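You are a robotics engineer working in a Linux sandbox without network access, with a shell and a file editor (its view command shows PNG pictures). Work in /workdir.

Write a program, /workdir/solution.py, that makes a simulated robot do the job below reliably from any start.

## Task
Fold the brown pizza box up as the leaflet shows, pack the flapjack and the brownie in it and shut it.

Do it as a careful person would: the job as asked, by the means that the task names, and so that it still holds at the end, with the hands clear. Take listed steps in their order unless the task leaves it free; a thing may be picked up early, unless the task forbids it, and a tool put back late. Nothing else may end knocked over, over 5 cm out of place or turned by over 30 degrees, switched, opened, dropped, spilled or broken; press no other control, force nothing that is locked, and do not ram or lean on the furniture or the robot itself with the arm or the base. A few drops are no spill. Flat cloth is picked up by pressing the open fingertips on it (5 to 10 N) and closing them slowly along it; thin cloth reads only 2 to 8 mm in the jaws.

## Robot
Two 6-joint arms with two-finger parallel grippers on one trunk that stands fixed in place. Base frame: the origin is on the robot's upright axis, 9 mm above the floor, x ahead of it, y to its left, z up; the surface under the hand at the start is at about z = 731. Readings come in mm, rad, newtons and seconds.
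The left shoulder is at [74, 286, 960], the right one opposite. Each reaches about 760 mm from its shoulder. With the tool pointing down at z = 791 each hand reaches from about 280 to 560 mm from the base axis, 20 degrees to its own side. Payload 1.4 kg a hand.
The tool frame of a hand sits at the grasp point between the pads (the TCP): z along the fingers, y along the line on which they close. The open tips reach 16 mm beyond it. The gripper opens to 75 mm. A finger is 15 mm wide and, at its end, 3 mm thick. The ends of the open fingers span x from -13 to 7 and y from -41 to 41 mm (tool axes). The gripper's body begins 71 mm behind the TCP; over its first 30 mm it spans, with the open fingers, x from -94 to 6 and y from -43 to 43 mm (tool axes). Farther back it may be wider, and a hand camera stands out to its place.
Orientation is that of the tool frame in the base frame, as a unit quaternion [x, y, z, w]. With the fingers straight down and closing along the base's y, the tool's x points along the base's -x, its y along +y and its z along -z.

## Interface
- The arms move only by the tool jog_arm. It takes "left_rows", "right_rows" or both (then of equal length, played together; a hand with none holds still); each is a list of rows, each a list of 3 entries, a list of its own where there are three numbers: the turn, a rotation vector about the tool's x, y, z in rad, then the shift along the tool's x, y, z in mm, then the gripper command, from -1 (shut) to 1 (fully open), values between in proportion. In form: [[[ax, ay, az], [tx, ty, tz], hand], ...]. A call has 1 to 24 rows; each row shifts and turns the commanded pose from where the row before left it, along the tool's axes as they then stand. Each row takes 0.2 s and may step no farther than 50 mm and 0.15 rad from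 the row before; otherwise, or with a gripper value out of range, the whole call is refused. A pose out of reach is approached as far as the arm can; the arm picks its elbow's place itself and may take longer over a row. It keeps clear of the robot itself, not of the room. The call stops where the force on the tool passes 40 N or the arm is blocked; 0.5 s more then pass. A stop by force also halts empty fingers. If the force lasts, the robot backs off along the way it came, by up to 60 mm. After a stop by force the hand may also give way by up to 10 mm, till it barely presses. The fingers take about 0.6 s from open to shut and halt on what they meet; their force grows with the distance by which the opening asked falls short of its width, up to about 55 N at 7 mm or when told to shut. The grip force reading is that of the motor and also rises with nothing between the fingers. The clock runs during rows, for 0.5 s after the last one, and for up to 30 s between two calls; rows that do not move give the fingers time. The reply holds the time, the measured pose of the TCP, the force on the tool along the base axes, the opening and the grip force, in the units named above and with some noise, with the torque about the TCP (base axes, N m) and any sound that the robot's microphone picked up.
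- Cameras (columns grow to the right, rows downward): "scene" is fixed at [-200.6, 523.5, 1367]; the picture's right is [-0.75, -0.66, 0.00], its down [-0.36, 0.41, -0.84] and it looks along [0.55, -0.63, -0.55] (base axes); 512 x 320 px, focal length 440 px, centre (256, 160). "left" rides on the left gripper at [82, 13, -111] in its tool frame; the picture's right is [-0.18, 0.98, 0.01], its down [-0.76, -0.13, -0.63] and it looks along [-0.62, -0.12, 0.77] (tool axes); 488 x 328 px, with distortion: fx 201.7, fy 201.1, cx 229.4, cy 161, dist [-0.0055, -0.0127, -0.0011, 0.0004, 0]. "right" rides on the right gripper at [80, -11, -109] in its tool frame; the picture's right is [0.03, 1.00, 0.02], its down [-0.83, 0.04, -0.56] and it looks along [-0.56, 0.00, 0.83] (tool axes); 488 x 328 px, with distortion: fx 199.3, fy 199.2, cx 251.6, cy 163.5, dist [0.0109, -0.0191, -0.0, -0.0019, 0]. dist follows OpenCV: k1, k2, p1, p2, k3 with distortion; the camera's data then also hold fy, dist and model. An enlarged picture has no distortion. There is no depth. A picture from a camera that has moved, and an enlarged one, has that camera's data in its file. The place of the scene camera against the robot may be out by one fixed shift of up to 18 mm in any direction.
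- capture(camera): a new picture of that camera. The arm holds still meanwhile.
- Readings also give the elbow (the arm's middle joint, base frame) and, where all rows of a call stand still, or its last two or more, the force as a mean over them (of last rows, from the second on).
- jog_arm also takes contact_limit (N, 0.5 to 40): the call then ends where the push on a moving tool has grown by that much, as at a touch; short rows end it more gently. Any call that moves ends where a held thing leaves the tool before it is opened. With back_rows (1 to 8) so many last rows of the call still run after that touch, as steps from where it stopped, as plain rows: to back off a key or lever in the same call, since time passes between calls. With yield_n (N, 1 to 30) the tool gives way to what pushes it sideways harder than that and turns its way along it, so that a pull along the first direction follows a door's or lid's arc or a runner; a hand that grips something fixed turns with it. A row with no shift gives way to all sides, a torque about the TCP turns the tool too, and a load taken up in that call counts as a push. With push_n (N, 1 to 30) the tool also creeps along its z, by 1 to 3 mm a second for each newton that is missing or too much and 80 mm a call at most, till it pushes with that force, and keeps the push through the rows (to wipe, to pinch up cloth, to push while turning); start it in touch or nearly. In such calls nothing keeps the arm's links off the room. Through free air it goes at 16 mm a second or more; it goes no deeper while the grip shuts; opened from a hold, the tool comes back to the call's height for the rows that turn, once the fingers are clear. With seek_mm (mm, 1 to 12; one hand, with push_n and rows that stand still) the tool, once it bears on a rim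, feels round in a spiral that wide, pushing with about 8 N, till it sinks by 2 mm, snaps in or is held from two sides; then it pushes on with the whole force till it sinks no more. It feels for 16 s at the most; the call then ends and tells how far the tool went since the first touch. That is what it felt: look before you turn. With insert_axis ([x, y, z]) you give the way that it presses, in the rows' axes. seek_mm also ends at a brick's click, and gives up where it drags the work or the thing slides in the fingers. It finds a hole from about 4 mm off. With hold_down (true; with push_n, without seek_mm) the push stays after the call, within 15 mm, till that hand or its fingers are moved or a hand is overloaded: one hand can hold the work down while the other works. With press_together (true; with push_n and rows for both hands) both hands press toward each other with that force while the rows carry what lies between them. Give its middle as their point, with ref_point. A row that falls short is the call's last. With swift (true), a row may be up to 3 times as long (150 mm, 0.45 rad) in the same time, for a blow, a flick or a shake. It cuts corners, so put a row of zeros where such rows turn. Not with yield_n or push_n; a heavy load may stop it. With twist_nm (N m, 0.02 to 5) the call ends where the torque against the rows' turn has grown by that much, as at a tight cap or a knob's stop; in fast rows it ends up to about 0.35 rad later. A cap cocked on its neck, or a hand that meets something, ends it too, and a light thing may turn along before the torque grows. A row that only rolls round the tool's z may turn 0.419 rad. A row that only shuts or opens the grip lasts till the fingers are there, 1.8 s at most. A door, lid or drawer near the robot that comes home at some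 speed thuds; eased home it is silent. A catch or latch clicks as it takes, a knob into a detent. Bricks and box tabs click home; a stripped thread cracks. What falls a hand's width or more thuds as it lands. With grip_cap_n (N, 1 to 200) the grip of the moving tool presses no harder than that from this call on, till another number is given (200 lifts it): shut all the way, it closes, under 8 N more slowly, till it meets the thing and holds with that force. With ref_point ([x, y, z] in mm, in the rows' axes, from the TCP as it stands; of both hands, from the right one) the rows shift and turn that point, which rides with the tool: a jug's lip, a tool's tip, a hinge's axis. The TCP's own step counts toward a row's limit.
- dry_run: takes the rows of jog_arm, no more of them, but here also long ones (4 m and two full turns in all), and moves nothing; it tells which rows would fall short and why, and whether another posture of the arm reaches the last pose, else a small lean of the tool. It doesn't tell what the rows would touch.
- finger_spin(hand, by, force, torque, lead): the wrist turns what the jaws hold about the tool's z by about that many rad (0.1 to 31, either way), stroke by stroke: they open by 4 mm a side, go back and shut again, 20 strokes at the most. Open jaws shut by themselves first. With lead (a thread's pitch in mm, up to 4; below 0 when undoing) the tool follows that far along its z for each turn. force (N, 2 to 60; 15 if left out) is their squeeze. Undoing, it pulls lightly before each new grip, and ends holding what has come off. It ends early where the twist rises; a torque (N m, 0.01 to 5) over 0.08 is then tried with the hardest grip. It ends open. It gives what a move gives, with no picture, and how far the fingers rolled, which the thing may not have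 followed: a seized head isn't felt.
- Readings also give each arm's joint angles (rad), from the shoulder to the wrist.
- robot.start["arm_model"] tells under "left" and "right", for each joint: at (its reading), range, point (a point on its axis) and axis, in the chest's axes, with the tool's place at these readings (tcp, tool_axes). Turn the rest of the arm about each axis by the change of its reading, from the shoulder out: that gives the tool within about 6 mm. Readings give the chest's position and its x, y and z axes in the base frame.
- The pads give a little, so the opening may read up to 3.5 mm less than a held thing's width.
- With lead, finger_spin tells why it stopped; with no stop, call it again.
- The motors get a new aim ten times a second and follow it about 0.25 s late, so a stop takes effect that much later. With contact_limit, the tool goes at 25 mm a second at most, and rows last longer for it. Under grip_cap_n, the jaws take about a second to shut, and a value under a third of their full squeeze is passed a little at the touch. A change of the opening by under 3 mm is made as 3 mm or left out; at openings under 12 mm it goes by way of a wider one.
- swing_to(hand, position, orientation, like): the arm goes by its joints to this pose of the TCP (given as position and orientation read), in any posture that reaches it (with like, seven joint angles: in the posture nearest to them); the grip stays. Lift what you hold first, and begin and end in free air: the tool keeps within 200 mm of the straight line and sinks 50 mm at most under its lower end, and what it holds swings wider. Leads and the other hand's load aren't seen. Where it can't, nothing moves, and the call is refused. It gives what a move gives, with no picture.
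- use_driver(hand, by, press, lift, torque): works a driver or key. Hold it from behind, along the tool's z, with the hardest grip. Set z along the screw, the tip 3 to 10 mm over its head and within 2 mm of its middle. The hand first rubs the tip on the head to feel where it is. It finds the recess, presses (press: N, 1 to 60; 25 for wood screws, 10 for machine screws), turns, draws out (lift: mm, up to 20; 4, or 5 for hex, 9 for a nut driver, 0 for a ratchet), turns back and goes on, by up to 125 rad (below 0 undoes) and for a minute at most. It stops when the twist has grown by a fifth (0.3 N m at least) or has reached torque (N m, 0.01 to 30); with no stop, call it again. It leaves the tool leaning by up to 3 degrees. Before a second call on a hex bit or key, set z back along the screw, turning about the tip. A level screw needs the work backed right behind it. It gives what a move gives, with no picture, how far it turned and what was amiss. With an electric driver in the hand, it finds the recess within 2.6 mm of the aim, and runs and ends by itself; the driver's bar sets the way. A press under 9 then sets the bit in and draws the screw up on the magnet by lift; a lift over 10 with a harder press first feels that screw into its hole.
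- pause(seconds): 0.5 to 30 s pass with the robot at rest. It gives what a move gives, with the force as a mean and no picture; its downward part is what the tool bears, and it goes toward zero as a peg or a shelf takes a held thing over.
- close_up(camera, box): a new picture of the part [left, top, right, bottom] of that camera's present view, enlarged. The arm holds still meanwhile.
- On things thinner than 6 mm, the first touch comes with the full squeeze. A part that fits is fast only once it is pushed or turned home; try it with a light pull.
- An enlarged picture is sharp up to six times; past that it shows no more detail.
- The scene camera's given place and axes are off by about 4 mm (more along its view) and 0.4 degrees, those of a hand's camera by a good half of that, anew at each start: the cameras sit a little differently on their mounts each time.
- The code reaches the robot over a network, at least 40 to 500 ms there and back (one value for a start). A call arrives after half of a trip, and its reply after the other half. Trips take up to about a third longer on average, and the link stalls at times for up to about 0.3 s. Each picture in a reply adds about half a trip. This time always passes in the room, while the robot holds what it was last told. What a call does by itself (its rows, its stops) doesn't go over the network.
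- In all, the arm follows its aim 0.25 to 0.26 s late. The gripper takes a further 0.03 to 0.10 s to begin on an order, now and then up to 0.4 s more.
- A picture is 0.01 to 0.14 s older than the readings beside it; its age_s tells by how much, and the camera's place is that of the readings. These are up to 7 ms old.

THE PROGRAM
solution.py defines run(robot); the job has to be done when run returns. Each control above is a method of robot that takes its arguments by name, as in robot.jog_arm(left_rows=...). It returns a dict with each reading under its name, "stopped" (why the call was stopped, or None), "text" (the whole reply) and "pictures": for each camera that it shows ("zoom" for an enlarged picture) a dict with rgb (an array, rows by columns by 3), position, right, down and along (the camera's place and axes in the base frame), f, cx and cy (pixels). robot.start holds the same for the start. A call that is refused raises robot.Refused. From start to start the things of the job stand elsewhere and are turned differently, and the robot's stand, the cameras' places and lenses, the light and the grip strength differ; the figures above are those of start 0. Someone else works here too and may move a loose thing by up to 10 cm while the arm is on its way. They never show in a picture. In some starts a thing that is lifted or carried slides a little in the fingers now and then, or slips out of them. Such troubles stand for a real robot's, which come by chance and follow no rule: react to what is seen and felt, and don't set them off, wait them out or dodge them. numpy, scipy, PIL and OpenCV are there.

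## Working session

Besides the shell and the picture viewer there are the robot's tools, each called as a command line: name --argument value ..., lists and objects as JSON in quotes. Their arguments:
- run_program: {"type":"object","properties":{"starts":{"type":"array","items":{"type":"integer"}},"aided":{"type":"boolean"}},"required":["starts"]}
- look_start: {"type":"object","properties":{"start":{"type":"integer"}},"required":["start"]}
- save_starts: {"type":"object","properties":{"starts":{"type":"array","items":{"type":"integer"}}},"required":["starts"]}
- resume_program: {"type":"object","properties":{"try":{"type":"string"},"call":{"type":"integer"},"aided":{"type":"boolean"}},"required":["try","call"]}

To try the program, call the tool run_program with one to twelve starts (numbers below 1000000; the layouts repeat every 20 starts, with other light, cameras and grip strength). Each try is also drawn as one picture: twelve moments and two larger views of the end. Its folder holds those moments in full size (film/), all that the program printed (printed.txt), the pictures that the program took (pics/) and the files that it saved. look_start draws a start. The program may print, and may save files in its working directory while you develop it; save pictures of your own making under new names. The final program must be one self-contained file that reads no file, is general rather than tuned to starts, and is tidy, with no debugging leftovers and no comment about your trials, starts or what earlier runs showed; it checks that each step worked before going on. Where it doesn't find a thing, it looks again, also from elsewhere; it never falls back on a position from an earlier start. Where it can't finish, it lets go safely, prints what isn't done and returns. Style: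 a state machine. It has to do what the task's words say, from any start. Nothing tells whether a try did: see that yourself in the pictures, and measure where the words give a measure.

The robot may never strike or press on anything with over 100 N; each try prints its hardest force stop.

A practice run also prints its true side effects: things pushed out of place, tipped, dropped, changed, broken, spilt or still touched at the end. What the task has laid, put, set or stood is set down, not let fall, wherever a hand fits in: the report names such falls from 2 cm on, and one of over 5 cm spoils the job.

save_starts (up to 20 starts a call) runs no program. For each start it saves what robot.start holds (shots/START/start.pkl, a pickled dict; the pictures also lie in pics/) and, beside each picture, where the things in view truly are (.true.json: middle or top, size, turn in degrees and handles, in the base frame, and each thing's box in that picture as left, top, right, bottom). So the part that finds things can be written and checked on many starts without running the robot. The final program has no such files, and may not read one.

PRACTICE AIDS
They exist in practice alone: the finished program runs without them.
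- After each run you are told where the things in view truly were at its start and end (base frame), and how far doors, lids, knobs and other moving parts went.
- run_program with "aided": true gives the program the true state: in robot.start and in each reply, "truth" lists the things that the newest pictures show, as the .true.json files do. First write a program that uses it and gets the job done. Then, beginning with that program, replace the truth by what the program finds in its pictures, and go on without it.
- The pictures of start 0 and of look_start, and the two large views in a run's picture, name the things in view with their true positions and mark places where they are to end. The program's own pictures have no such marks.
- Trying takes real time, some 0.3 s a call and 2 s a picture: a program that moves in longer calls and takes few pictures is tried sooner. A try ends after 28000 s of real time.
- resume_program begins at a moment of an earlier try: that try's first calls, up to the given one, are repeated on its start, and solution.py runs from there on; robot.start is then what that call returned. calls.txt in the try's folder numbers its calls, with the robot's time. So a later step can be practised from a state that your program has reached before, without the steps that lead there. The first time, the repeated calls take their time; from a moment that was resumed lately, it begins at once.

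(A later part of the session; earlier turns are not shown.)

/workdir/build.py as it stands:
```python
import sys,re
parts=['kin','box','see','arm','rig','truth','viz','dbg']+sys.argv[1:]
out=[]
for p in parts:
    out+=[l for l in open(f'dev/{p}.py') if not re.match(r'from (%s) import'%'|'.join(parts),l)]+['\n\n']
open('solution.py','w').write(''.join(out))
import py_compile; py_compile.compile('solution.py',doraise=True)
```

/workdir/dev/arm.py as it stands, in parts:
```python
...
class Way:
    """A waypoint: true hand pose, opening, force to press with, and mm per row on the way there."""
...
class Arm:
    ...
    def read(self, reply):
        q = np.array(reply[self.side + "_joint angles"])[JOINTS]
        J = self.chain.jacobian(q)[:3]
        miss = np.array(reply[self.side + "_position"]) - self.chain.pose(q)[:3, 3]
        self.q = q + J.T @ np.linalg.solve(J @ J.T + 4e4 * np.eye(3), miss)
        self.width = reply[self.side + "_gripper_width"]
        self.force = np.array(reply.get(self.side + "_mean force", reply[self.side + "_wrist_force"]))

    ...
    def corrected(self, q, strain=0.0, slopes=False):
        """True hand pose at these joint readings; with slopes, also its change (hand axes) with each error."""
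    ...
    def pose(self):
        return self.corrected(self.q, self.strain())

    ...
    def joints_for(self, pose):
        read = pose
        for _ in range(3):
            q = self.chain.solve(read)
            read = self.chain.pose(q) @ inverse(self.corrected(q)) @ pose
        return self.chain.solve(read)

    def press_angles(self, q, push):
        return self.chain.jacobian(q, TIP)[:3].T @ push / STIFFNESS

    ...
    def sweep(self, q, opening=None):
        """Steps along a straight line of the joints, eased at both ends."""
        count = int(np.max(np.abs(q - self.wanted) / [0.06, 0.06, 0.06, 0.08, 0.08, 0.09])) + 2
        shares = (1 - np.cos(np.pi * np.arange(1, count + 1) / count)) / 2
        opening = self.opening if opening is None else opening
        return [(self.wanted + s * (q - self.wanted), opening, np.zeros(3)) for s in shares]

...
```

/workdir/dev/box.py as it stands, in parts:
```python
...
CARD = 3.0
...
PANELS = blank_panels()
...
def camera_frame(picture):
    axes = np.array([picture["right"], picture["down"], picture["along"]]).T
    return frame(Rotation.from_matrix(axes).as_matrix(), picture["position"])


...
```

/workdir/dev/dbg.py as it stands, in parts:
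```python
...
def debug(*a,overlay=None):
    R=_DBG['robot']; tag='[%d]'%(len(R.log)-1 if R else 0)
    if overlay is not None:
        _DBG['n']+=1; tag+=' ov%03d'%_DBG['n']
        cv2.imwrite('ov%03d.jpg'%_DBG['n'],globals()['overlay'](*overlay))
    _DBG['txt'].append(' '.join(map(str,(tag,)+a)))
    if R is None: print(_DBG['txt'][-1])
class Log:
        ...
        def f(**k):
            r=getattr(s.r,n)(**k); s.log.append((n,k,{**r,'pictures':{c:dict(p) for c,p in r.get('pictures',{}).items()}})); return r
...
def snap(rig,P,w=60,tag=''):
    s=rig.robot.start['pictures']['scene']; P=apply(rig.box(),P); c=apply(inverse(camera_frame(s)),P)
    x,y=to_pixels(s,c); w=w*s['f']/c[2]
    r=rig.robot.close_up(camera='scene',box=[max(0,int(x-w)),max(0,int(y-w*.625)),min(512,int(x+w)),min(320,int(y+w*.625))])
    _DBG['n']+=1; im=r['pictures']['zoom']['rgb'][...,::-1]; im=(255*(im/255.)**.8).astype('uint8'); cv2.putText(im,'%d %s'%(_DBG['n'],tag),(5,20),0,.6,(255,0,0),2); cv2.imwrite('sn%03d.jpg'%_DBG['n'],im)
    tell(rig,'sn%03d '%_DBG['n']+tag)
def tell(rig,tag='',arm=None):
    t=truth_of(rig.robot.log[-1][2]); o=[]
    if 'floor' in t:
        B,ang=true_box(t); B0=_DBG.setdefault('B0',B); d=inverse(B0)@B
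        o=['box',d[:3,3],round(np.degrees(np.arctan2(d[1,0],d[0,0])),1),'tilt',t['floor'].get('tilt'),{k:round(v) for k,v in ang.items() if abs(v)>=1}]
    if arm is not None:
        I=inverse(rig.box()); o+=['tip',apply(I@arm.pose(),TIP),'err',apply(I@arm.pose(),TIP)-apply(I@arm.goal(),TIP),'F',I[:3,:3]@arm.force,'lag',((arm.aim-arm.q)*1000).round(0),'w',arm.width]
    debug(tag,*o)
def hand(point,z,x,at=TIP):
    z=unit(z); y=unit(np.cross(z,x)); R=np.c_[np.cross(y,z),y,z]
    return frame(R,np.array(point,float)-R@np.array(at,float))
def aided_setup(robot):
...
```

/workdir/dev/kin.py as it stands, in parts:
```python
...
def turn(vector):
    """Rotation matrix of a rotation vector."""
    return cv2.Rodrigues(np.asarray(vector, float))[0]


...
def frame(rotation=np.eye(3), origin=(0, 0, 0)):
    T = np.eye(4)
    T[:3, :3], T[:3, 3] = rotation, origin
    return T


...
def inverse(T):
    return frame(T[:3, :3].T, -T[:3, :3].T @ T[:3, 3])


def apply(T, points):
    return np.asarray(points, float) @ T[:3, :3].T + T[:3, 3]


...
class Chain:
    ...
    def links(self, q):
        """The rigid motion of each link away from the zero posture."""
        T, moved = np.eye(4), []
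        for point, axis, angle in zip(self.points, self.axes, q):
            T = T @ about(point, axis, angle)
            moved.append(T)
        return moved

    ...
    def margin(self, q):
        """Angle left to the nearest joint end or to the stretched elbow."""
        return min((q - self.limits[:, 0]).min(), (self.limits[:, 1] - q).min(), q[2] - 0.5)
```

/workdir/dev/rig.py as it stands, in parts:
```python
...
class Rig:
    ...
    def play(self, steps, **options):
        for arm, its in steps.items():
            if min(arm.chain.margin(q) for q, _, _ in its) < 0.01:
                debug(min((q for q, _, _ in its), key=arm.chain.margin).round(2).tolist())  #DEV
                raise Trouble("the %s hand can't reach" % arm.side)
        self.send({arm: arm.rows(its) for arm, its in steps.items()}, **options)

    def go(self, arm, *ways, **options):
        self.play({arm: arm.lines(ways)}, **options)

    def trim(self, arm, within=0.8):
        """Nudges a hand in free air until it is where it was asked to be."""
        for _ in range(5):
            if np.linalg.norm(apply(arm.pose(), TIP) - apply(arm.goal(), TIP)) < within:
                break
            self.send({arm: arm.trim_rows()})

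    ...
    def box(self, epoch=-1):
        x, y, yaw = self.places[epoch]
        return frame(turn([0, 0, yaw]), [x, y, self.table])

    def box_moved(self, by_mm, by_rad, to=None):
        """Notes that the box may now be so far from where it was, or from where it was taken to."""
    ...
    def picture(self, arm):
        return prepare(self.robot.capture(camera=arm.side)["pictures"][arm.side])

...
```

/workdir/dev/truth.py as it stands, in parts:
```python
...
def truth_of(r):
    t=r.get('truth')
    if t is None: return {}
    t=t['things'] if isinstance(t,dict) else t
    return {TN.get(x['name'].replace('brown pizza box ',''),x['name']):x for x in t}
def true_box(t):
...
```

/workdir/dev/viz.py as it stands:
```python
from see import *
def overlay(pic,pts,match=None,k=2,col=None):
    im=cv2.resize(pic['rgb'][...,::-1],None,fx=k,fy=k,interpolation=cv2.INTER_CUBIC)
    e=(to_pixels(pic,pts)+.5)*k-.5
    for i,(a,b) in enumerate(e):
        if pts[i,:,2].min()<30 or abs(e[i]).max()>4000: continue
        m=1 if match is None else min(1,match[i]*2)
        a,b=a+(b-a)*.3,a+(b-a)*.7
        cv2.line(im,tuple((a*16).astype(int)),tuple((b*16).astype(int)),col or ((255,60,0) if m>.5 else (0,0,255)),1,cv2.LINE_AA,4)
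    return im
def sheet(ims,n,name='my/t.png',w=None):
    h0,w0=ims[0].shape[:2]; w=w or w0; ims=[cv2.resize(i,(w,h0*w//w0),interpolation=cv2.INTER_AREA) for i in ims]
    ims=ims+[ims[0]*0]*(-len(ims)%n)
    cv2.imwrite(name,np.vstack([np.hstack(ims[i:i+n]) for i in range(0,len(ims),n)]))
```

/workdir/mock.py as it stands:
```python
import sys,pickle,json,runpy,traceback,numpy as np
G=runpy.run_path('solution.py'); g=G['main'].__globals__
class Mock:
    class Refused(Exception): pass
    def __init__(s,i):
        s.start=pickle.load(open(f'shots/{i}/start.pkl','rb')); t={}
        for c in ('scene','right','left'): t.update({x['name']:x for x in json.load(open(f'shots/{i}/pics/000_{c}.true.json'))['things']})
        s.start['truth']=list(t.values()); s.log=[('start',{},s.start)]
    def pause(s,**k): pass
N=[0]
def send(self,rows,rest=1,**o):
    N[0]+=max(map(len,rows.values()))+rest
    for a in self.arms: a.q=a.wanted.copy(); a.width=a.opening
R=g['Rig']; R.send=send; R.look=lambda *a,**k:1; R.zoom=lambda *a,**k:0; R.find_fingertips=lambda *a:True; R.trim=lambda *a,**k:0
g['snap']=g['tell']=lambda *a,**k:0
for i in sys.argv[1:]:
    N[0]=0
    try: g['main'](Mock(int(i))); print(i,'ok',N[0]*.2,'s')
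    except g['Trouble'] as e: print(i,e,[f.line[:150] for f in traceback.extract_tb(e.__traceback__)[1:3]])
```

View /workdir/my/t.png

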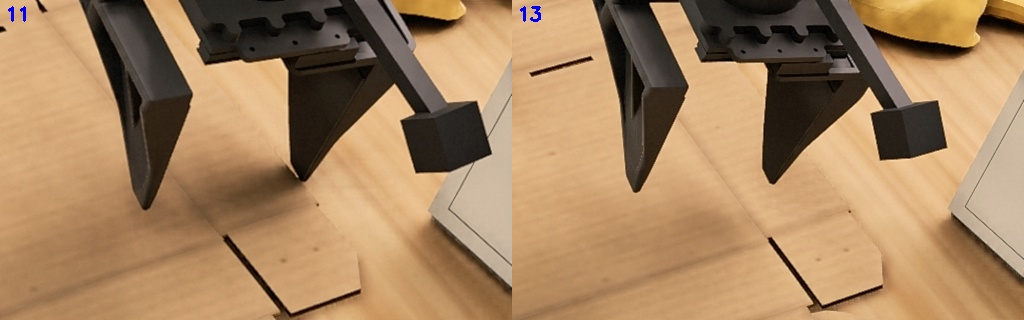

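```bash
cd /workdir; cat >> dev/dbg.py <<'E'
def tb(rig): return true_box(truth_of(rig.robot.log[-1][2]))[0] if 'floor' in truth_of(rig.robot.log[-1][2]) else rig.box()
def sync(rig):
    B=tb(rig); rig.box_moved(1,.005,to=[B[0,3],B[1,3],np.arctan2(B[1,0],B[0,0])]); return rig.box()
def ang(rig,n): return truth_of(rig.robot.log[-1][2]).get(n,{}).get('now',np.nan)
def lowest(Rm,opening,s=None):
    C=np.array([[x,k*(opening/2+t),16] for x in(-5,5) for t in (0.3,2.3) for k in ((-1,1) if s is None else (s,))])
    return C,(C@Rm.T)
E
cat > dev/e3.py <<'E'
def main(robot):
    rig=aided_setup(robot); L,R=rig.arms; B=rig.box()
    H=lambda z:B@hand((-20,70,z),(0,-.5,-1),(0,1,0))
    rig.go(L,Way(H(20),75),Way(H(5),step=4),Way(H(4),push=(0,0,-15)))
    snap(rig,(0,0,20),300)
    for kind,lean,F in [('pad',5,4),('pad',5,8),('pad',20,4),('pad',20,8),('pad',35,4),('pad',35,8),('edge',0,6),('edge',15,6),('slope',45,6),('pad',50,8)]:
        B=sync(rig); t=np.tan(np.radians(lean)); name='side-'
        z,x,op={'pad':((t,0.15,-1),(0,-1,0),75),'edge':((t,0,-1),(1,0,0),0),'slope':((t,0,-1),(-1,0,0),0)}[kind]
        sg=-1
        if kind=='edge': z,x,sg,name=(-t,0,-1),(-1,0,0),1,'side+'
        if kind=='slope': continue
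        Rm=hand((0,0,0),z,x)[:3,:3]; s=np.sign(Rm[0,1])*sg if op else None
        C,W=lowest(Rm,op,s); off=np.array([(W[:,0]*sg).min()*sg,W[:,1].mean(),W[:,2].min()])
        E=lambda u,h:B@frame(Rm,np.array([u*sg,-60,h])-off)
        if R.chain.margin(R.joints_for(E(140,0)))<.03: debug('skip',kind,lean); continue
        rig.play({R:R.sweep(R.joints_for(E(140,40)),op)}); rig.go(R,Way(E(139,8),step=8)); rig.trim(R)
        rig.go(R,Way(E(139,0),step=3),Way(E(139,0),push=(0,0,-2)),Way(E(134.5,0),push=(0,0,-1.5),step=2),Way(E(134.5,0),push=(-sg*F,0,-1.5),step=4))
        P=lambda:(inverse(tb(rig))@R.pose())[:3,3]+off
        o=[P()]
        rig.go(R,Way(E(134,6),push=(-sg*F,0,1.5),step=3)); o+=[ang(rig,name),P()]
        rig.go(R,Way(E(132,14),push=(-sg*F,0,1.5),step=4)); o+=[ang(rig,name),P()]
        h=P()[2]; rig.go(R,Way(E(145,h+2),step=10),rest=3); o+=['rest',ang(rig,name)]
        debug(kind,lean,F,*o); 
        rig.go(R,Way(E(145,45)),Way(E(120,45)),Way(E(122,3),step=8),Way(E(122,3),push=(0,0,-5)),Way(E(122,3)),Way(E(122,60))); tell(rig,'flat')
E
python3 build.py e3; python3 mock.py 13 9 5 17
```

```text
[0] [0.54, 1.25, 0.47, 1.62, 1.67, -0.81]
13 the right hand can't reach ['rig=aided_setup(robot); L,R=rig.arms; B=rig.box()', 'view(arm,*v)']
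[0] pad 5 4 [-135.4  -59.6   -0.1] 0.0 [-135.2  -59.7    5.5] 0.0 [-133.2  -59.7   13.5] rest 0.0
[0] pad 5 8 [-135.5  -59.6   -0.2] 0.0 [-135.2  -59.7    5.5] 0.0 [-133.2  -59.7   13.5] rest 0.0
[0] pad 20 4 [-135.3  -59.6   -0.2] 0.0 [-135.   -59.9    5.5] 0.0 [-133.   -59.9   13.4] rest 0.0
[0] pad 20 8 [-135.4  -59.7   -0.3] 0.0 [-135.   -59.9    5.5] 0.0 [-133.   -59.9   13.4] rest 0.0
[0] pad 35 4 [-135.1  -59.8   -0.2] 0.0 [-134.8  -60.     5.4] 0.0 [-132.8  -60.    13.4] rest 0.0
[0] pad 35 8 [-135.2  -59.8   -0.3] 0.0 [-134.8  -60.     5.4] 0.0 [-132.8  -60.    13.4] rest 0.0
[0] edge 0 6 [135.5 -61.4   0.1] 0.0 [134.9 -61.4   5.8] 0.0 [132.9 -61.4  13.8] rest 0.0
[0] skip edge 15
[0] pad 50 8 [-134.9  -59.4   -0.2] 0.0 [-134.5  -59.8    5.6] 0.0 [-132.5  -59.9   13.5] rest 0.0
9 ok 140.20000000000002 s
[0] pad 5 4 [-135.   -59.8   -0.1] 0.0 [-134.8  -59.7    5.5] 0.0 [-132.8  -59.3   13.5] rest 0.0
[0] pad 5 8 [-135.1  -59.5   -0.2] 0.0 [-134.8  -59.3    5.5] 0.0 [-132.8  -59.2   13.5] rest 0.0
[0] pad 20 4 [-135.   -59.3   -0.2] 0.0 [-134.8  -59.3    5.4] 0.0 [-132.8  -59.3   13.4] rest 0.0
[0] pad 20 8 [-135.1  -59.3   -0.3] 0.0 [-134.8  -59.3    5.4] 0.0 [-132.8  -59.3   13.4] rest 0.0
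[0] skip pad 35
[0] skip pad 35
[0] skip edge 0
[0] skip edge 15
[0] skip pad 50
5 ok 93.4 s
[0] [0.65, 1.26, 0.48, 1.28, 1.2, 0.18]
17 the left hand can't reach ['rig=aided_setup(robot); L,R=rig.arms; B=rig.box()', 'view(arm,*v)']
```

```bash
cd /workdir; cat > dev/e3.py <<'E'
def main(robot):
    rig=aided_setup(robot); L,R=rig.arms; B=rig.box()
    rig.play({L:L.sweep(np.array([.3,.1,1.6,1.3,1.57,0]))})
    H=lambda z:B@hand((0,-10,z),(0,.3,-1),(0,-1,0))
    rig.play({R:R.sweep(R.joints_for(H(40)))}); rig.go(R,Way(H(5),step=6),Way(H(4),push=(0,0,-20)))
    first=True
    for kind,lean,F in [('pad',5,4),('pad',5,8),('pad',20,4),('pad',20,8),('pad',35,2),('pad',35,4),('pad',35,8),('pad',50,4),('pad',50,8),('pad',62,4),('pad',62,8),('shut',20,6),('pad',20,2)]:
        B=sync(rig); t=np.tan(np.radians(lean)); op=40 if kind=='pad' else 0
        Rm=hand((0,0,0),(0,-t,-1),(-1,0,0))[:3,:3]; s=np.sign(Rm[1,1]) if op else None
        C,W=lowest(Rm,op,s); off=np.array([W[:,0].mean(),W[:,1].min(),W[:,2].min()])
        E=lambda v,h:B@frame(Rm,np.array([0,v+192,h])-off)
        if L.chain.margin(L.joints_for(E(0,0)))<.03: debug('skip',kind,lean); continue
        rig.play({L:L.sweep(L.joints_for(E(6,40)),op)}); rig.go(L,Way(E(5,8),step=8)); rig.trim(L)
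        rig.go(L,Way(E(5,0),step=3),Way(E(5,0),push=(0,0,-2)),Way(E(0,0),push=(0,0,-1.5),step=2),Way(E(0,0),push=(0,-F,-1.5),step=4))
        P=lambda:((inverse(tb(rig))@L.pose())[:3,3]+off-[0,192,0])[1:]
        A=lambda:[ang(rig,n) for n in ('front','top','inner')]
        o=[P()]
        rig.go(L,Way(E(0,6),push=(0,-F,1.5),step=3)); o+=[A(),P()]
        rig.go(L,Way(E(-1,14),push=(0,-F,1.5),step=4)); o+=[A(),P()]
        h=P()[1]; rig.go(L,Way(E(12,h+2),step=10),rest=3); o+=['rest',A()]
        debug(kind,lean,F,*o); 
        rig.go(L,Way(E(12,45)),Way(E(-14,45)),Way(E(-12,3),step=8),Way(E(-12,3),push=(0,0,-5)),Way(E(-12,3)),Way(E(-12,60))); tell(rig,'flat')
E
python3 build.py e3; python3 mock.py 9 | grep -v rest
```

```text
9 ok 180.8 s
```

run_program --starts '[9]' --aided true

```text
start 9: the program ran to its end; ended at 353 s after 176 calls; force stops 0; side effects: bake box is still touched; picture: runs/009_start9/film.png
truly, at the start (base frame, mm): brown pizza box middle [367.0, -165.0, 742.0], turned 173.0 degrees; flapjack middle [423.0, 169.0, 761.0], turned 75.0 degrees; brown pizza box inside top [367.0, -167.0, 744.0], turned 173.0 degrees; brownie middle [338.0, 215.0, 761.0], turned -106.0 degrees; brown pizza box right side middle [257.0, -151.0, 742.0], turned to 0.0 degrees (shut 90.0, open 0.0); brown pizza box right front ear middle [272.0, -35.0, 742.0], turned to -0.0 degrees (shut 90.0, open 0.0); brown pizza box front wall middle [382.0, -50.0, 742.0], turned to -0.0 degrees (shut 90.0, open 0.0); brown pizza box right back ear middle [243.0, -265.0, 742.0], turned to 0.0 degrees (shut 90.0, open 0.0); brown pizza box back wall middle [353.0, -280.0, 742.0], turned to -0.0 degrees (shut 90.0, open 0.0); brown pizza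 box wall top middle [385.0, -23.0, 742.0], turned to -0.0 degrees (shut 90.0, open 0.0); brown pizza box inner wall middle [388.0, 4.0, 742.0], turned to 0.0 degrees (shut 90.0, open 0.0); brown pizza box left side middle [477.0, -179.0, 742.0], turned to 0.0 degrees (shut 90.0, open 0.0); brown pizza box left front ear middle [492.0, -62.0, 742.0], turned to -0.0 degrees (shut 90.0, open 0.0); brown pizza box left back ear middle [462.0, -293.0, 742.0], turned to 0.0 degrees (shut 90.0, open 0.0); brown pizza box right lid wing middle [239.0, -380.0, 742.0], turned to 0.0 degrees (shut 90.0, open 0.0); brown pizza box lid middle [339.0, -389.0, 742.0], turned to 0.0 degrees (shut 90.0, open 0.0)
truly, at the end (base frame, mm): brown pizza box middle [368.0, -165.0, 742.0], turned 173.0 degrees; flapjack middle [423.0, 168.0, 761.0], turned 75.0 degrees; brown pizza box inside top [368.0, -167.0, 744.0], turned 173.0 degrees; brownie middle [338.0, 215.0, 761.0], turned -106.0 degrees; brown pizza box inner wall middle [389.0, 4.0, 743.0], turned to -0.0 degrees (shut 90.0, open 0.0); brown pizza box wall top middle [386.0, -23.0, 743.0], turned to 0.0 degrees (shut 90.0, open 0.0); brown pizza box front wall middle [382.0, -50.0, 743.0], turned to 0.0 degrees (shut 90.0, open 0.0); brown pizza box back wall middle [354.0, -280.0, 742.0], turned to 0.0 degrees (shut 90.0, open 0.0); brown pizza box right side middle [258.0, -152.0, 742.0], turned to 0.0 degrees (shut 90.0, open 0.0); brown pizza box left side middle [478.0, -178.0, 742.0], turned to 0.0 degrees (shut 90.0, open 0.0); brown pizza box left front ear middle [492.0, -62.0, 743.0], turned to -0.0 degrees (shut 90.0, open 0.0); brown pizza box right back ear middle [245.0, -266.0, 742.0], turned to 0.0 degrees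 (shut 90.0, open 0.0); brown pizza box right front ear middle [273.0, -35.0, 743.0], turned to -0.0 degrees (shut 90.0, open 0.0); brown pizza box left back ear middle [464.0, -293.0, 742.0], turned to 0.0 degrees (shut 90.0, open 0.0); tray bake board middle [384.0, 174.0, 746.0], turned -115.0 degrees; brown pizza box lid middle [341.0, -390.0, 742.0], turned to -0.0 degrees (shut 90.0, open 0.0)
truly, parts that move: brown pizza box right side turns from 90 (shut) to 0 (open) degrees: 0 at the start, 0 to 0 on the way, 0 at the end; brown pizza box right front ear turns from 90 (shut) to 0 (open) degrees: -0 at the start, -0 to -0 on the way, -0 at the end; brown pizza box front wall turns from 90 (shut) to 0 (open) degrees: -0 at the start, -0 to 4.6 on the way, 0 at the end; brown pizza box right back ear turns from 90 (shut) to 0 (open) degrees: 0 at the start, 0 to 0 on the way, 0 at the end; brown pizza box back wall turns from 90 (shut) to 0 (open) degrees: -0 at the start, -0 to -0 on the way, 0 at the end; brown pizza box wall top turns from 90 (shut) to 0 (open) degrees: -0 at the start, -0.1 to 3.9 on the way, 0 at the end; brown pizza box inner wall turns from 90 (shut) to 0 (open) degrees: 0 at the start, 0 to 3.5 on the way, -0 at the end; brown pizza box left side turns from 90 (shut) to 0 (open) degrees: 0 at the start, 0 to 0 on the way, 0 at the end
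```

```bash
cd /workdir; grep -v look $(ls -d runs/* | tail -1)/debug.txt
```

```text
[5] lens right [ 4.2  1.2 -1. ]
[20] lens left [-2.  -2.6 -2.8]
[37] pad 5 4 [-1.8 -0.2] [0.1, -0.0, -0.0] [-1.7  0.3] [3.4, 1.4, 1.0] [-1.8  8.1] rest [0.6, 1.3, 1.0]
[38] flat box [ 0.1 -0.1  0.3] -0.1 tilt 0 {}
[49] pad 5 8 [-3.2 -0.2] [0.6, -0.1, 0.1] [-2.9  1.2] [2.8, 0.9, 0.6] [-3.2  6.7] rest [0.8, 1.0, 0.6]
[50] flat box [ 0.4 -0.2  0.2] 0.0 tilt 0 {}
[58] pad 20 4 [-1.3 -1.1] [1.3, 0.1, 0.0] [-1.3  1.7] [3.9, 1.9, 1.5] [-1.9  9.3] rest [0.4, 1.2, 1.4]
[59] flat box [ 0.6 -0.2  0.3] 0.1 tilt 0 {}
[70] pad 20 8 [-2.9 -0.2] [0.2, -0.1, 0.1] [-2.8  0.8] [3.0, 1.8, 1.5] [-3.1  8.4] rest [0.5, 1.2, 1.3]
[71] flat box [ 0.7 -0.2  0.3] 0.1 tilt 0 {}
[82] pad 35 2 [-1.1 -1.7] [0.0, -0.1, 0.1] [-2.5  4. ] [0.0, -0.1, 0.1] [-3.7 12.1] rest [0.0, -0.1, 0.1]
[83] flat box [ 0.7 -0.2  0.3] 0.1 tilt 0 {}
[94] pad 35 4 [-1.1 -1. ] [0.0, -0.1, 0.1] [-13.7  13.3] [0.0, -0.1, 0.1] [-14.6  20.6] rest [0.0, -0.1, 0.1]
[95] flat box [ 0.7 -0.2  0.3] 0.1 tilt 0 {}
[106] pad 35 8 [-2.7 -0.6] [0.0, -0.1, 0.0] [-29.6  26. ] [0.0, -0.1, 0.0] [-31.1  29.1] rest [0.0, -0.1, 0.0]
[107] flat box [ 0.7 -0.2  0.2] 0.1 tilt 0 {}
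[115] pad 50 4 [-2.6  0.4] [0.0, -0.0, 0.0] [-8.3 13. ] [0.0, -0.0, 0.0] [-10.7  19.2] rest [0.0, -0.0, 0.0]
[116] flat box [ 0.7 -0.2  0.2] 0.1 tilt 0 {}
[127] pad 50 8 [-3.  -0.9] [1.8, 1.1, 0.9] [-3.2  5. ] [4.6, 3.9, 3.5] [-4.7 14.7] rest [0.1, 0.8, 0.9]
[128] flat box [ 0.7 -0.2  0.2] 0.1 tilt 0 {}
[139] pad 62 4 [-6.2  8.6] [-0.0, -0.0, 0.0] [-6.3  9.3] [-0.0, -0.0, 0.0] [-6.7 17.7] rest [-0.0, -0.0, 0.0]
[140] flat box [ 0.7 -0.2  0.2] 0.1 tilt 0 {}
[151] pad 62 8 [-12.2   4.6] [0.0, -0.0, 0.0] [-12.6  12.1] [0.0, -0.0, 0.0] [-14.7  21. ] rest [0.0, -0.0, 0.0]
[152] flat box [ 0.7 -0.2  0.2] 0.1 tilt 0 {}
[163] shut 20 6 [-2.7 -0.3] [0.0, -0.0, 0.0] [-26.1  15.9] [0.0, -0.0, 0.0] [-28.6  22.6] rest [0.0, -0.0, 0.0]
[164] flat box [ 0.8 -0.2  0.2] 0.1 tilt 0 {}
[175] pad 20 2 [-0.7 -0.3] [1.1, 0.2, 0.0] [-3.6  9.3] [1.1, 0.2, 0.0] [-7.5 16. ] rest [1.1, 0.2, 0.0]
[176] flat box [ 0.9 -0.1  0.3] 0.2 tilt 0 {}
```

```bash
cd /workdir
cat > dev/e3.py <<'E'
def main(robot):
    rig=aided_setup(robot); L,R=rig.arms; B=rig.box()
    H=lambda z:B@hand((-30,60,z),(0,-.5,-1),(0,1,0))
    rig.go(L,Way(H(20),75),Way(H(5),step=4),Way(H(4),push=(0,0,-20)))
    Rm=hand((0,0,0),(-.12,.12,-1),(0,-1,0))[:3,:3]; s=np.sign(Rm[0,1]); op=50
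    C,W=lowest(Rm,op,s); off=np.array([W[:,0].min(),W[:,1].mean(),W[:,2].min()])
    E=lambda u,h:B@frame(Rm,np.array([u,-60,h])-off)
    P=lambda:((inverse(tb(rig))@R.pose())[:3,3]+off)
    def rep(t): debug(t,ang(rig,'side+'),'tip',P(),'F',R.force,'lag',((R.aim-R.q)*1000).round(),'box',(inverse(B)@tb(rig))[:3,3])
    rig.play({R:R.sweep(R.joints_for(E(140,60)),op)}); rig.go(R,Way(E(139,8),step=8)); rig.trim(R)
    F=7
    rig.go(R,Way(E(139,0),step=3),Way(E(139,0),push=(0,0,-2)),Way(E(134.5,0),push=(0,0,-1.5),step=2),Way(E(134.5,0),push=(-F,0,-1.5),step=4)); rep('touch')
    for i in range(14):
        p=P(); a=np.arctan2(p[2],p[0]-85); r=np.hypot(p[2],p[0]-85)
        if a>np.radians(42): break
        t=a+.15; rig.go(R,Way(E(85+r*np.cos(t),r*np.sin(t)),push=np.array([-np.cos(a),0,-np.sin(a)])*F+np.array([-np.sin(a),0,np.cos(a)])*(2+.3*i),step=8)); rep('arc')
    p=P(); rig.go(R,Way(E(p[0]+14,p[2]+10),step=10),rest=3); rep('free'); robot.pause(seconds=5); rep('5s')
    snap(rig,(100,-70,20),130)
    rig.go(R,Way(E(145,30),None),Way(E(145,5),step=5))
    for u,h in ((125,7),(115,10),(108,14),(102,18),(145,18),(100,22),(94,25),(88,25),(125,25),(88,25),(82,25),(76,25),(120,25),(76,25),(70,25),(64,25),(58,25),(120,25)):
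        rig.go(R,Way(E(u,h),step=3),rest=3); rep((u,h))
    robot.pause(seconds=20); rep('20s'); snap(rig,(100,-70,20),200)
E
python3 build.py e3; python3 mock.py 6 | tail -1
```

```text
6 ok 100.60000000000001 s
```

run_program --starts '[6]' --aided true

```text
start 6: the program ran to its end; ended at 175 s after 63 calls; force stops 0; side effects: bake box is still touched; picture: runs/010_start6/film.png
truly, at the start (base frame, mm): brown pizza box middle [342.0, -195.0, 739.0], turned 177.0 degrees; flapjack middle [415.0, 131.0, 757.0], turned -98.0 degrees; brown pizza box inside top [341.0, -197.0, 740.0], turned 177.0 degrees; brownie middle [321.0, 99.0, 757.0], turned 96.0 degrees; tray bake board middle [360.0, 117.0, 742.0], turned -82.0 degrees; brown pizza box right side middle [231.0, -189.0, 739.0], turned to 0.0 degrees (shut 90.0, open 0.0); brown pizza box front wall middle [348.0, -80.0, 739.0], turned to -0.0 degrees (shut 90.0, open 0.0); brown pizza box left side middle [452.0, -201.0, 739.0], turned to 0.0 degrees (shut 90.0, open 0.0); brown pizza box back wall middle [335.0, -311.0, 739.0], turned to -0.0 degrees (shut 90.0, open 0.0); brown pizza box wall top middle [350.0, -52.0, 739.0], turned to -0.0 degrees (shut 90.0, open 0.0); brown pizza box inner wall middle [351.0, -25.0, 739.0], turned to 0.0 degrees (shut 90.0, open 0.0); brown pizza box right front ear middle [238.0, -72.0, 739.0], turned to -0.0 degrees (shut 90.0, open 0.0); brown pizza box right back ear middle [225.0, -304.0, 739.0], turned to 0.0 degrees (shut 90.0, open 0.0); brown pizza box left front ear middle [459.0, -84.0, 739.0], turned to -0.0 degrees (shut 90.0, open 0.0); brown pizza box left back ear middle [445.0, -316.0, 739.0], turned to 0.0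 degrees (shut 90.0, open 0.0); brown pizza box lid middle [329.0, -421.0, 739.0], turned to 0.0 degrees (shut 90.0, open 0.0)
truly, at the end (base frame, mm): brown pizza box middle [340.0, -197.0, 739.0], turned 176.0 degrees; flapjack middle [415.0, 131.0, 757.0], turned -98.0 degrees; brown pizza box inside top [340.0, -199.0, 740.0], turned 176.0 degrees; brownie middle [321.0, 99.0, 757.0], turned 96.0 degrees; brown pizza box front wall middle [349.0, -81.0, 739.0], turned to 0.0 degrees (shut 90.0, open 0.0); brown pizza box left back ear middle [442.0, -320.0, 739.0], turned to -0.0 degrees (shut 90.0, open 0.0); brown pizza box left side middle [451.0, -205.0, 739.0], turned to 0.0 degrees (shut 90.0, open 0.0); brown pizza box wall top middle [351.0, -54.0, 739.0], turned to -0.0 degrees (shut 90.0, open 0.0); brown pizza box right front ear middle [239.0, -71.0, 739.0], turned to 0.0 degrees (shut 90.0, open 0.0); brown pizza box right side middle [230.0, -189.0, 739.0], turned to 0.0 degrees (shut 90.0, open 0.0); brown pizza box inner wall middle [353.0, -27.0, 739.0], turned to -0.0 degrees (shut 90.0, open 0.0); brown pizza box back wall middle [332.0, -312.0, 739.0], turned to 0.0 degrees (shut 90.0, open 0.0); brown pizza box left front ear middle [459.0, -88.0, 739.0], turned to 0.0 degrees (shut 90.0, open 0.0); brown pizza box left lid wing middle [423.0, -433.0, 739.0], turned to 0.0 degrees (shut 90.0, open 0.0); brown pizza box lid middle [323.0, -422.0, 739.0], turned to -0.0 degrees (shut 90.0, open 0.0); brown pizza box right back ear middle [221.0, -303.0, 739.0], turned to 0.0 degrees (shut 90.0, open 0.0)
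truly, parts that move: brown pizza box right side turns from 90 (shut) to 0 (open) degrees: 0 at the start, 0 to 0 on the way, 0 at the end; brown pizza box front wall turns from 90 (shut) to 0 (open) degrees: -0 at the start, -0 to -0 on the way, 0 at the end; brown pizza box left side turns from 90 (shut) to 0 (open) degrees: 0 at the start, 0 to 3.5 on the way, 0 at the end; brown pizza box back wall turns from 90 (shut) to 0 (open) degrees: -0 at the start, -0 to -0 on the way, 0 at the end; brown pizza box wall top turns from 90 (shut) to 0 (open) degrees: -0 at the start, -0 to -0 on the way, -0 at the end; brown pizza box inner wall turns from 90 (shut) to 0 (open) degrees: 0 at the start, 0 to 0 on the way, -0 at the end; brown pizza box right front ear turns from 90 (shut) to 0 (open) degrees: -0 at the start, -0 to -0 on the way, 0 at the end; brown pizza box right back ear turns from 90 (shut) to 0 (open) degrees: 0 at the start, 0 to 0 on the way, 0 at the end
```

```bash
cd /workdir; grep -v look $(ls -d runs/* | tail -1)/debug.txt | tr -s ' '
```

```text
[5] lens right [-0.8 -0.6 -0.1]
[20] lens left [-2.2 1.3 -0.6]
[37] touch 0.0 tip [134.1 -60.6 1.4] F [10.6 0.9 0.6] lag [ 8. 10. 47. 146. -12. 39.] box [-1.9 -0.2 0. ]
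[38] arc 3.5 tip [133.9 -60.7 4.3] F [12.5 0.1 -4. ] lag [ 9. -21. 40. 191. -21. 42.] box [-3.8 -1.3 -0.1]
[39] arc 0.5 tip [ 80.8 -71. 11.9] F [ 7.5 1.1 -2.6] lag [ 8. -25. 11. 15. -16. 17.] box [-3.8 -1.3 -0. ]
[40] free 0.5 tip [ 97. -60.9 18.4] F [ 7.8 0.1 -2.1] lag [ 7. -27. 8. -9. -10. 3.] box [-3.8 -1.3 -0. ]
[41] 5s 0.5 tip [ 96.8 -61. 18.4] F [ 7.8 0.1 -2.1] lag [ 7. -27. 8. -9. -10. 3.] box [-3.7 -1.3 -0. ]
[42] sn010 box [-1.5 -1.2 -0. ] -1.2 tilt 0 {}
[44] (125, 7) 0.5 tip [135.7 -59.9 2.9] F [ 9.8 -0.2 -2.9] lag [ 11. -25. 8. 20. -0. 21.] box [-3.7 -1.3 -0. ]
[45] (115, 10) -0.0 tip [123.1 -61.1 4.1] F [ 8.4 -0. -3.2] lag [ 12. -36. 18. 4. -4. 19.] box [-3.7 -1.3 0. ]
[46] (108, 14) -0.0 tip [114.9 -60.6 9.2] F [ 7.7 -0. -2.8] lag [ 9. -34. 18. -2. -6. 17.] box [-3.7 -1.3 0. ]
[47] (102, 18) -0.0 tip [108. -60.3 14.3] F [ 7.6 -0.1 -2.8] lag [ 8. -30. 15. -4. -7. 16.] box [-3.7 -1.3 0. ]
[48] (145, 18) -0.0 tip [149.5 -56.7 19.2] F [-9.7 -0.4 0.8] lag [ -7. 26. -23. 15. 4. -12.] box [-3.7 -1.3 0. ]
[49] (100, 22) 0.0 tip [103.4 -60.4 16.5] F [ 7.8 0.3 -2.6] lag [ 7. -37. 18. -13. -8. 15.] box [-3.6 -1.5 0. ]
[50] (94, 25) 0.0 tip [ 98.9 -60. 20.1] F [ 8.1 -0.2 -2.7] lag [ 7. -40. 25. -16. -10. 15.] box [-3.6 -1.5 0. ]
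[51] (88, 25) 0.0 tip [ 97.7 -60.4 21.3] F [ 9. 0.2 -2.7] lag [ 10. -31. 18. 7. -12. 17.] box [-3.5 -1.5 0. ]
[52] (125, 25) 0.0 tip [128.7 -57.6 24.8] F [-9.1 -0.2 1. ] lag [ -6. 23. -23. 16. -0. -11.] box [-3.5 -1.5 0. ]
[53] (88, 25) 0.0 tip [ 97.4 -60.2 20.8] F [ 8.7 -0. -2.9] lag [ 9. -34. 21. 3. -12. 17.] box [-3.5 -1.5 0. ]
[54] (82, 25) 0.0 tip [ 98.6 -59.9 21.4] F [10. -1. -2.8] lag [ 13. -34. 27. 23. -14. 17.] box [-3.5 -1.5 0. ]
[55] (76, 25) 0.0 tip [ 99.2 -59.8 22.5] F [10.8 -2. -2.8] lag [ 17. -32. 31. 42. -17. 12.] box [-3.5 -1.5 0. ]
[56] (120, 25) 0.0 tip [123.9 -59.1 24.5] F [-8.6 0.1 1.2] lag [ -4. 19. -18. 10. -4. -9.] box [-3.5 -1.5 0. ]
[57] (76, 25) 0.0 tip [ 99.3 -60.2 22.9] F [10.6 -1.3 -2.8] lag [ 17. -28. 26. 49. -20. 8.] box [-3.5 -1.5 0. ]
[58] (70, 25) 0.0 tip [ 99.7 -60.6 23.7] F [11.1 -1.7 -3.1] lag [ 20. -28. 31. 67. -26. 4.] box [-3.5 -1.5 0. ]
[59] (64, 25) 0.0 tip [100.1 -60.9 25. ] F [12.7 -2.4 -2.7] lag [ 24. -23. 30. 93. -31. -4.] box [-3.5 -1.5 0. ]
[60] (58, 25) 0.0 tip [100.6 -61. 25.6] F [13.6 -2.8 -2.9] lag [ 28. -26. 38. 109. -36. -7.] box [-3.5 -1.6 0. ]
[61] (120, 25) 0.0 tip [124.9 -59.8 24.2] F [-8.7 -0.2 1.2] lag [ -3. 19. -19. 15. -6. -6.] box [-3.5 -1.6 0. ]
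[62] 20s 0.0 tip [124.7 -59.7 24.2] F [-8.7 -0.2 1.2] lag [ -3. 19. -19. 15. -6. -6.] box [-3.4 -1.8 0. ]
[63] sn011 box [-1.2 -1.7 0. ] -1.1 tilt 0 {}
```

```bash
cd /workdir
cat > dev/clear.py <<'E'
from box import *  #DEV


def beads(a, b, radius_a, radius_b=None):
    """Spheres (x, y, z, radius) in a row from a to b."""
    radius_b = radius_a if radius_b is None else radius_b
    count = int(np.linalg.norm(np.subtract(b, a)) / (0.5 * (radius_a + radius_b) + 3)) + 2
    return np.linspace([*a, radius_a], [*b, radius_b], count)


FINGER = np.vstack([
    beads((4.5, 1.3, 14.7), (3, 3, -14), 1.3, 3), beads((-4.5, 1.3, 14.7), (-48, 4, -30), 1.3, 4),
    beads((-48, 4, -30), (-88, 6, -54), 4, 6), beads((3, 3, -14), (3, 3, -56), 3), beads((3, 3.5, -14), (2, 20, -56), 3, 4),
    beads((-12, 3.3, -8), (-25, 12, -50), 3.3, 12), beads((0, 18, -62), (-88, 10, -62), 7)])
PALM = np.vstack([beads((x, -33, -80), (x, 33, -80), 14) for x in (-7, -32, -57, -82)]
                 + [beads((-44, 0, -110), (-44, 0, -175), 31)])


def arm_spheres(arm, q, opening):
    """The fingers, and the rest of the hand and arm, as spheres at these joint readings."""
    T, chain = arm.corrected(q), arm.chain
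    lens = arm.lens[:3, 3] - 11 * arm.lens[:3, 2]
    finger = FINGER + [0, opening / 2, 0, 0]
    hand = np.vstack([finger, finger * [1, -1, 1, 1], PALM, beads((-15, 0, lens[2]), lens, 6), [[*lens, 17]]])
    hand[:, :3] = apply(T, hand[:, :3])
    moved = chain.links(q)
    elbow, wrist, motor = (apply(moved[j], chain.points[j]) + arm.errors[3:6] for j in (2, 3, 4))
    motor += moved[4][:3, :3] @ [-20, 0, 0]
    return np.vstack([hand, beads(elbow, wrist, 42), [[*motor, 38]]])


def panel_gaps(spheres, frames):
    """For each panel, the distance from it of each sphere (box axes)."""
    gaps = {}
    for name, T in frames.items():
        local = apply(inverse(T), spheres[:, :3])
        normals, offsets = HULLS[name]
        beside = np.maximum((local[:, :2] @ normals.T + offsets).max(1), 0)
        gaps[name] = np.hypot(beside, np.maximum(np.abs(local[:, 2] - CARD / 2) - CARD / 2, 0)) - spheres[:, 3]
    return gaps


def sphere_gap(some, others):
    return (cdist(some[:, :3], others[:, :3]) - some[:, 3:] - others[:, 3]).min()


def trunk_gap(spheres):
    """Distance from the shelf that the arms stand on."""
    out = np.maximum(np.abs(spheres[:, :3] - [0, 0, 899]) - [125, 400, 20], 0)
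    return (np.linalg.norm(out, axis=1) - spheres[:, 3]).min()


from scipy.spatial import ConvexHull
from scipy.spatial.distance import cdist
HULLS = {name: (lambda e: (e[:, :2], e[:, 2]))(ConvexHull(panel[3]).equations) for name, panel in PANELS.items()}
E
sed -i "s/'kin','box','see'/'kin','box','clear','see'/" build.py
python3 - <<'E'
s=open('mock.py').read()
s=s.replace("    for a in self.arms: a.q","""    S=[g['arm_spheres'](a,a.wanted,a.opening) for a in self.arms]; d=(g['sphere_gap'](*S),min(map(g['trunk_gap'],S)))
    if min(d)<15: print('close: hands %.0f trunk %.0f'%d,[f.line[:60] for f in traceback.extract_stack() if f.name=='main'])
    for a in self.arms: a.q""")
open('mock.py','w').write(s)
import sys,pickle; sys.path.insert(0,'dev')
from box import *
# shelf corner from two scene pictures
def ray(i,px):
    p=pickle.load(open(f'shots/{i}/start.pkl','rb'))['pictures']['scene']; C=camera_frame(p)
    d=C[:3,:3]@[(px[0]-p['cx'])/p['f'],(px[1]-p['cy'])/p['f'],1]; return (C[:3,3]+d*(900-C[2,3])/d[2]).round()
print(ray(5,(829-512,568-320)),ray(2,(1300-1024,249)),ray(3,(1752-1536,238)),ray(10,(1388-1024,850-640)),ray(6,(1221-1024,570-320)))
E
cat > dev/e3.py <<'E'
def main(robot):
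    rig=aided_setup(robot); L,R=rig.arms; B=rig.box()
    H=lambda z:B@hand((-50,90,z),(.1,-.9,-1),(-1,0,0))
    rig.go(L,Way(H(40),0),Way(H(6),step=6),Way(H(5),push=(0,0,-22)))
    for lean,side,F in [(10,0,5),(0,0,5),(20,0,5),(-8,0,5),(15,20,5),(5,20,5),(15,-15,5),(25,-15,5),(5,-15,5),(15,0,9),(28,0,5)]:
      for stroke in (0,1):
        B=sync(rig)
        Rm=turn([0,np.radians(lean),0])@turn([np.radians(side),0,0])@hand((0,0,0),(0,0,-1),(0,-1,0))[:3,:3]; s=np.sign(Rm[0,1]); op=60
        sg=1
        if lean<4: continue
        C,W=lowest(Rm,op,s); off=np.array([W[:,0].min(),W[:,1].mean(),W[:,2].min()])
        E=lambda u,h:B@frame(Rm,np.array([u,10,h])-off)
        P=lambda:((inverse(tb(rig))@R.pose())[:3,3]+off)[[0,2]]
        q=R.joints_for(E(135,0))
        if R.chain.margin(q+R.press_angles(q,np.array([-F,0,0])))<.04: debug('skip',lean,side); break
        rig.play({R:R.sweep(R.joints_for(E(142,30)),op)}); rig.go(R,Way(E(139,6),step=8))
        rig.go(R,Way(E(138,0),step=3),Way(E(138,0),push=(0,0,-3)),Way(E(134.5,0),push=(0,0,-2.5),step=2),Way(E(134.5,0),push=(-F,0,-2.5),step=4))
        o=[P(),ang(rig,'side+')]
        for i in range(12):
            p=P(); rig.go(R,Way(E(p[0],p[1]+2),push=(-F,0,1+.5*i),step=8),rest=0); o+=['%.1f/%.1f'%(ang(rig,'side+'),P()[1])]
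            if P()[0]<p[0]-10 or (stroke==0 and ang(rig,'side+')>1.4): break
        rig.go(R,Way(E(142,P()[1]+(10 if P()[0]<125 else 1)),step=10)); debug(lean,side,F,*o,'rest',ang(rig,'side+'))
        if stroke==1: rig.go(R,Way(E(145,35)),Way(E(124,35)),Way(E(126,3),step=8),Way(E(126,3),push=(0,0,-7)),Way(E(126,3)),Way(E(126,30)))
E
python3 build.py e3; python3 mock.py 4 | grep -v rest | uniq -c | cut -c1-150| head -30
```

```text
[ 112. -417.  900.] [ 143. -451.  900.] [ 133. -481.  900.] [ 137. -462.  900.] [ 137. -508.  900.]
      1 [0] skip 20 0
      1 [0] skip 15 -15
      1 [0] skip 25 -15
      1 [0] skip 15 0
      1 [0] skip 28 0
      1 4 ok 121.0 s
```

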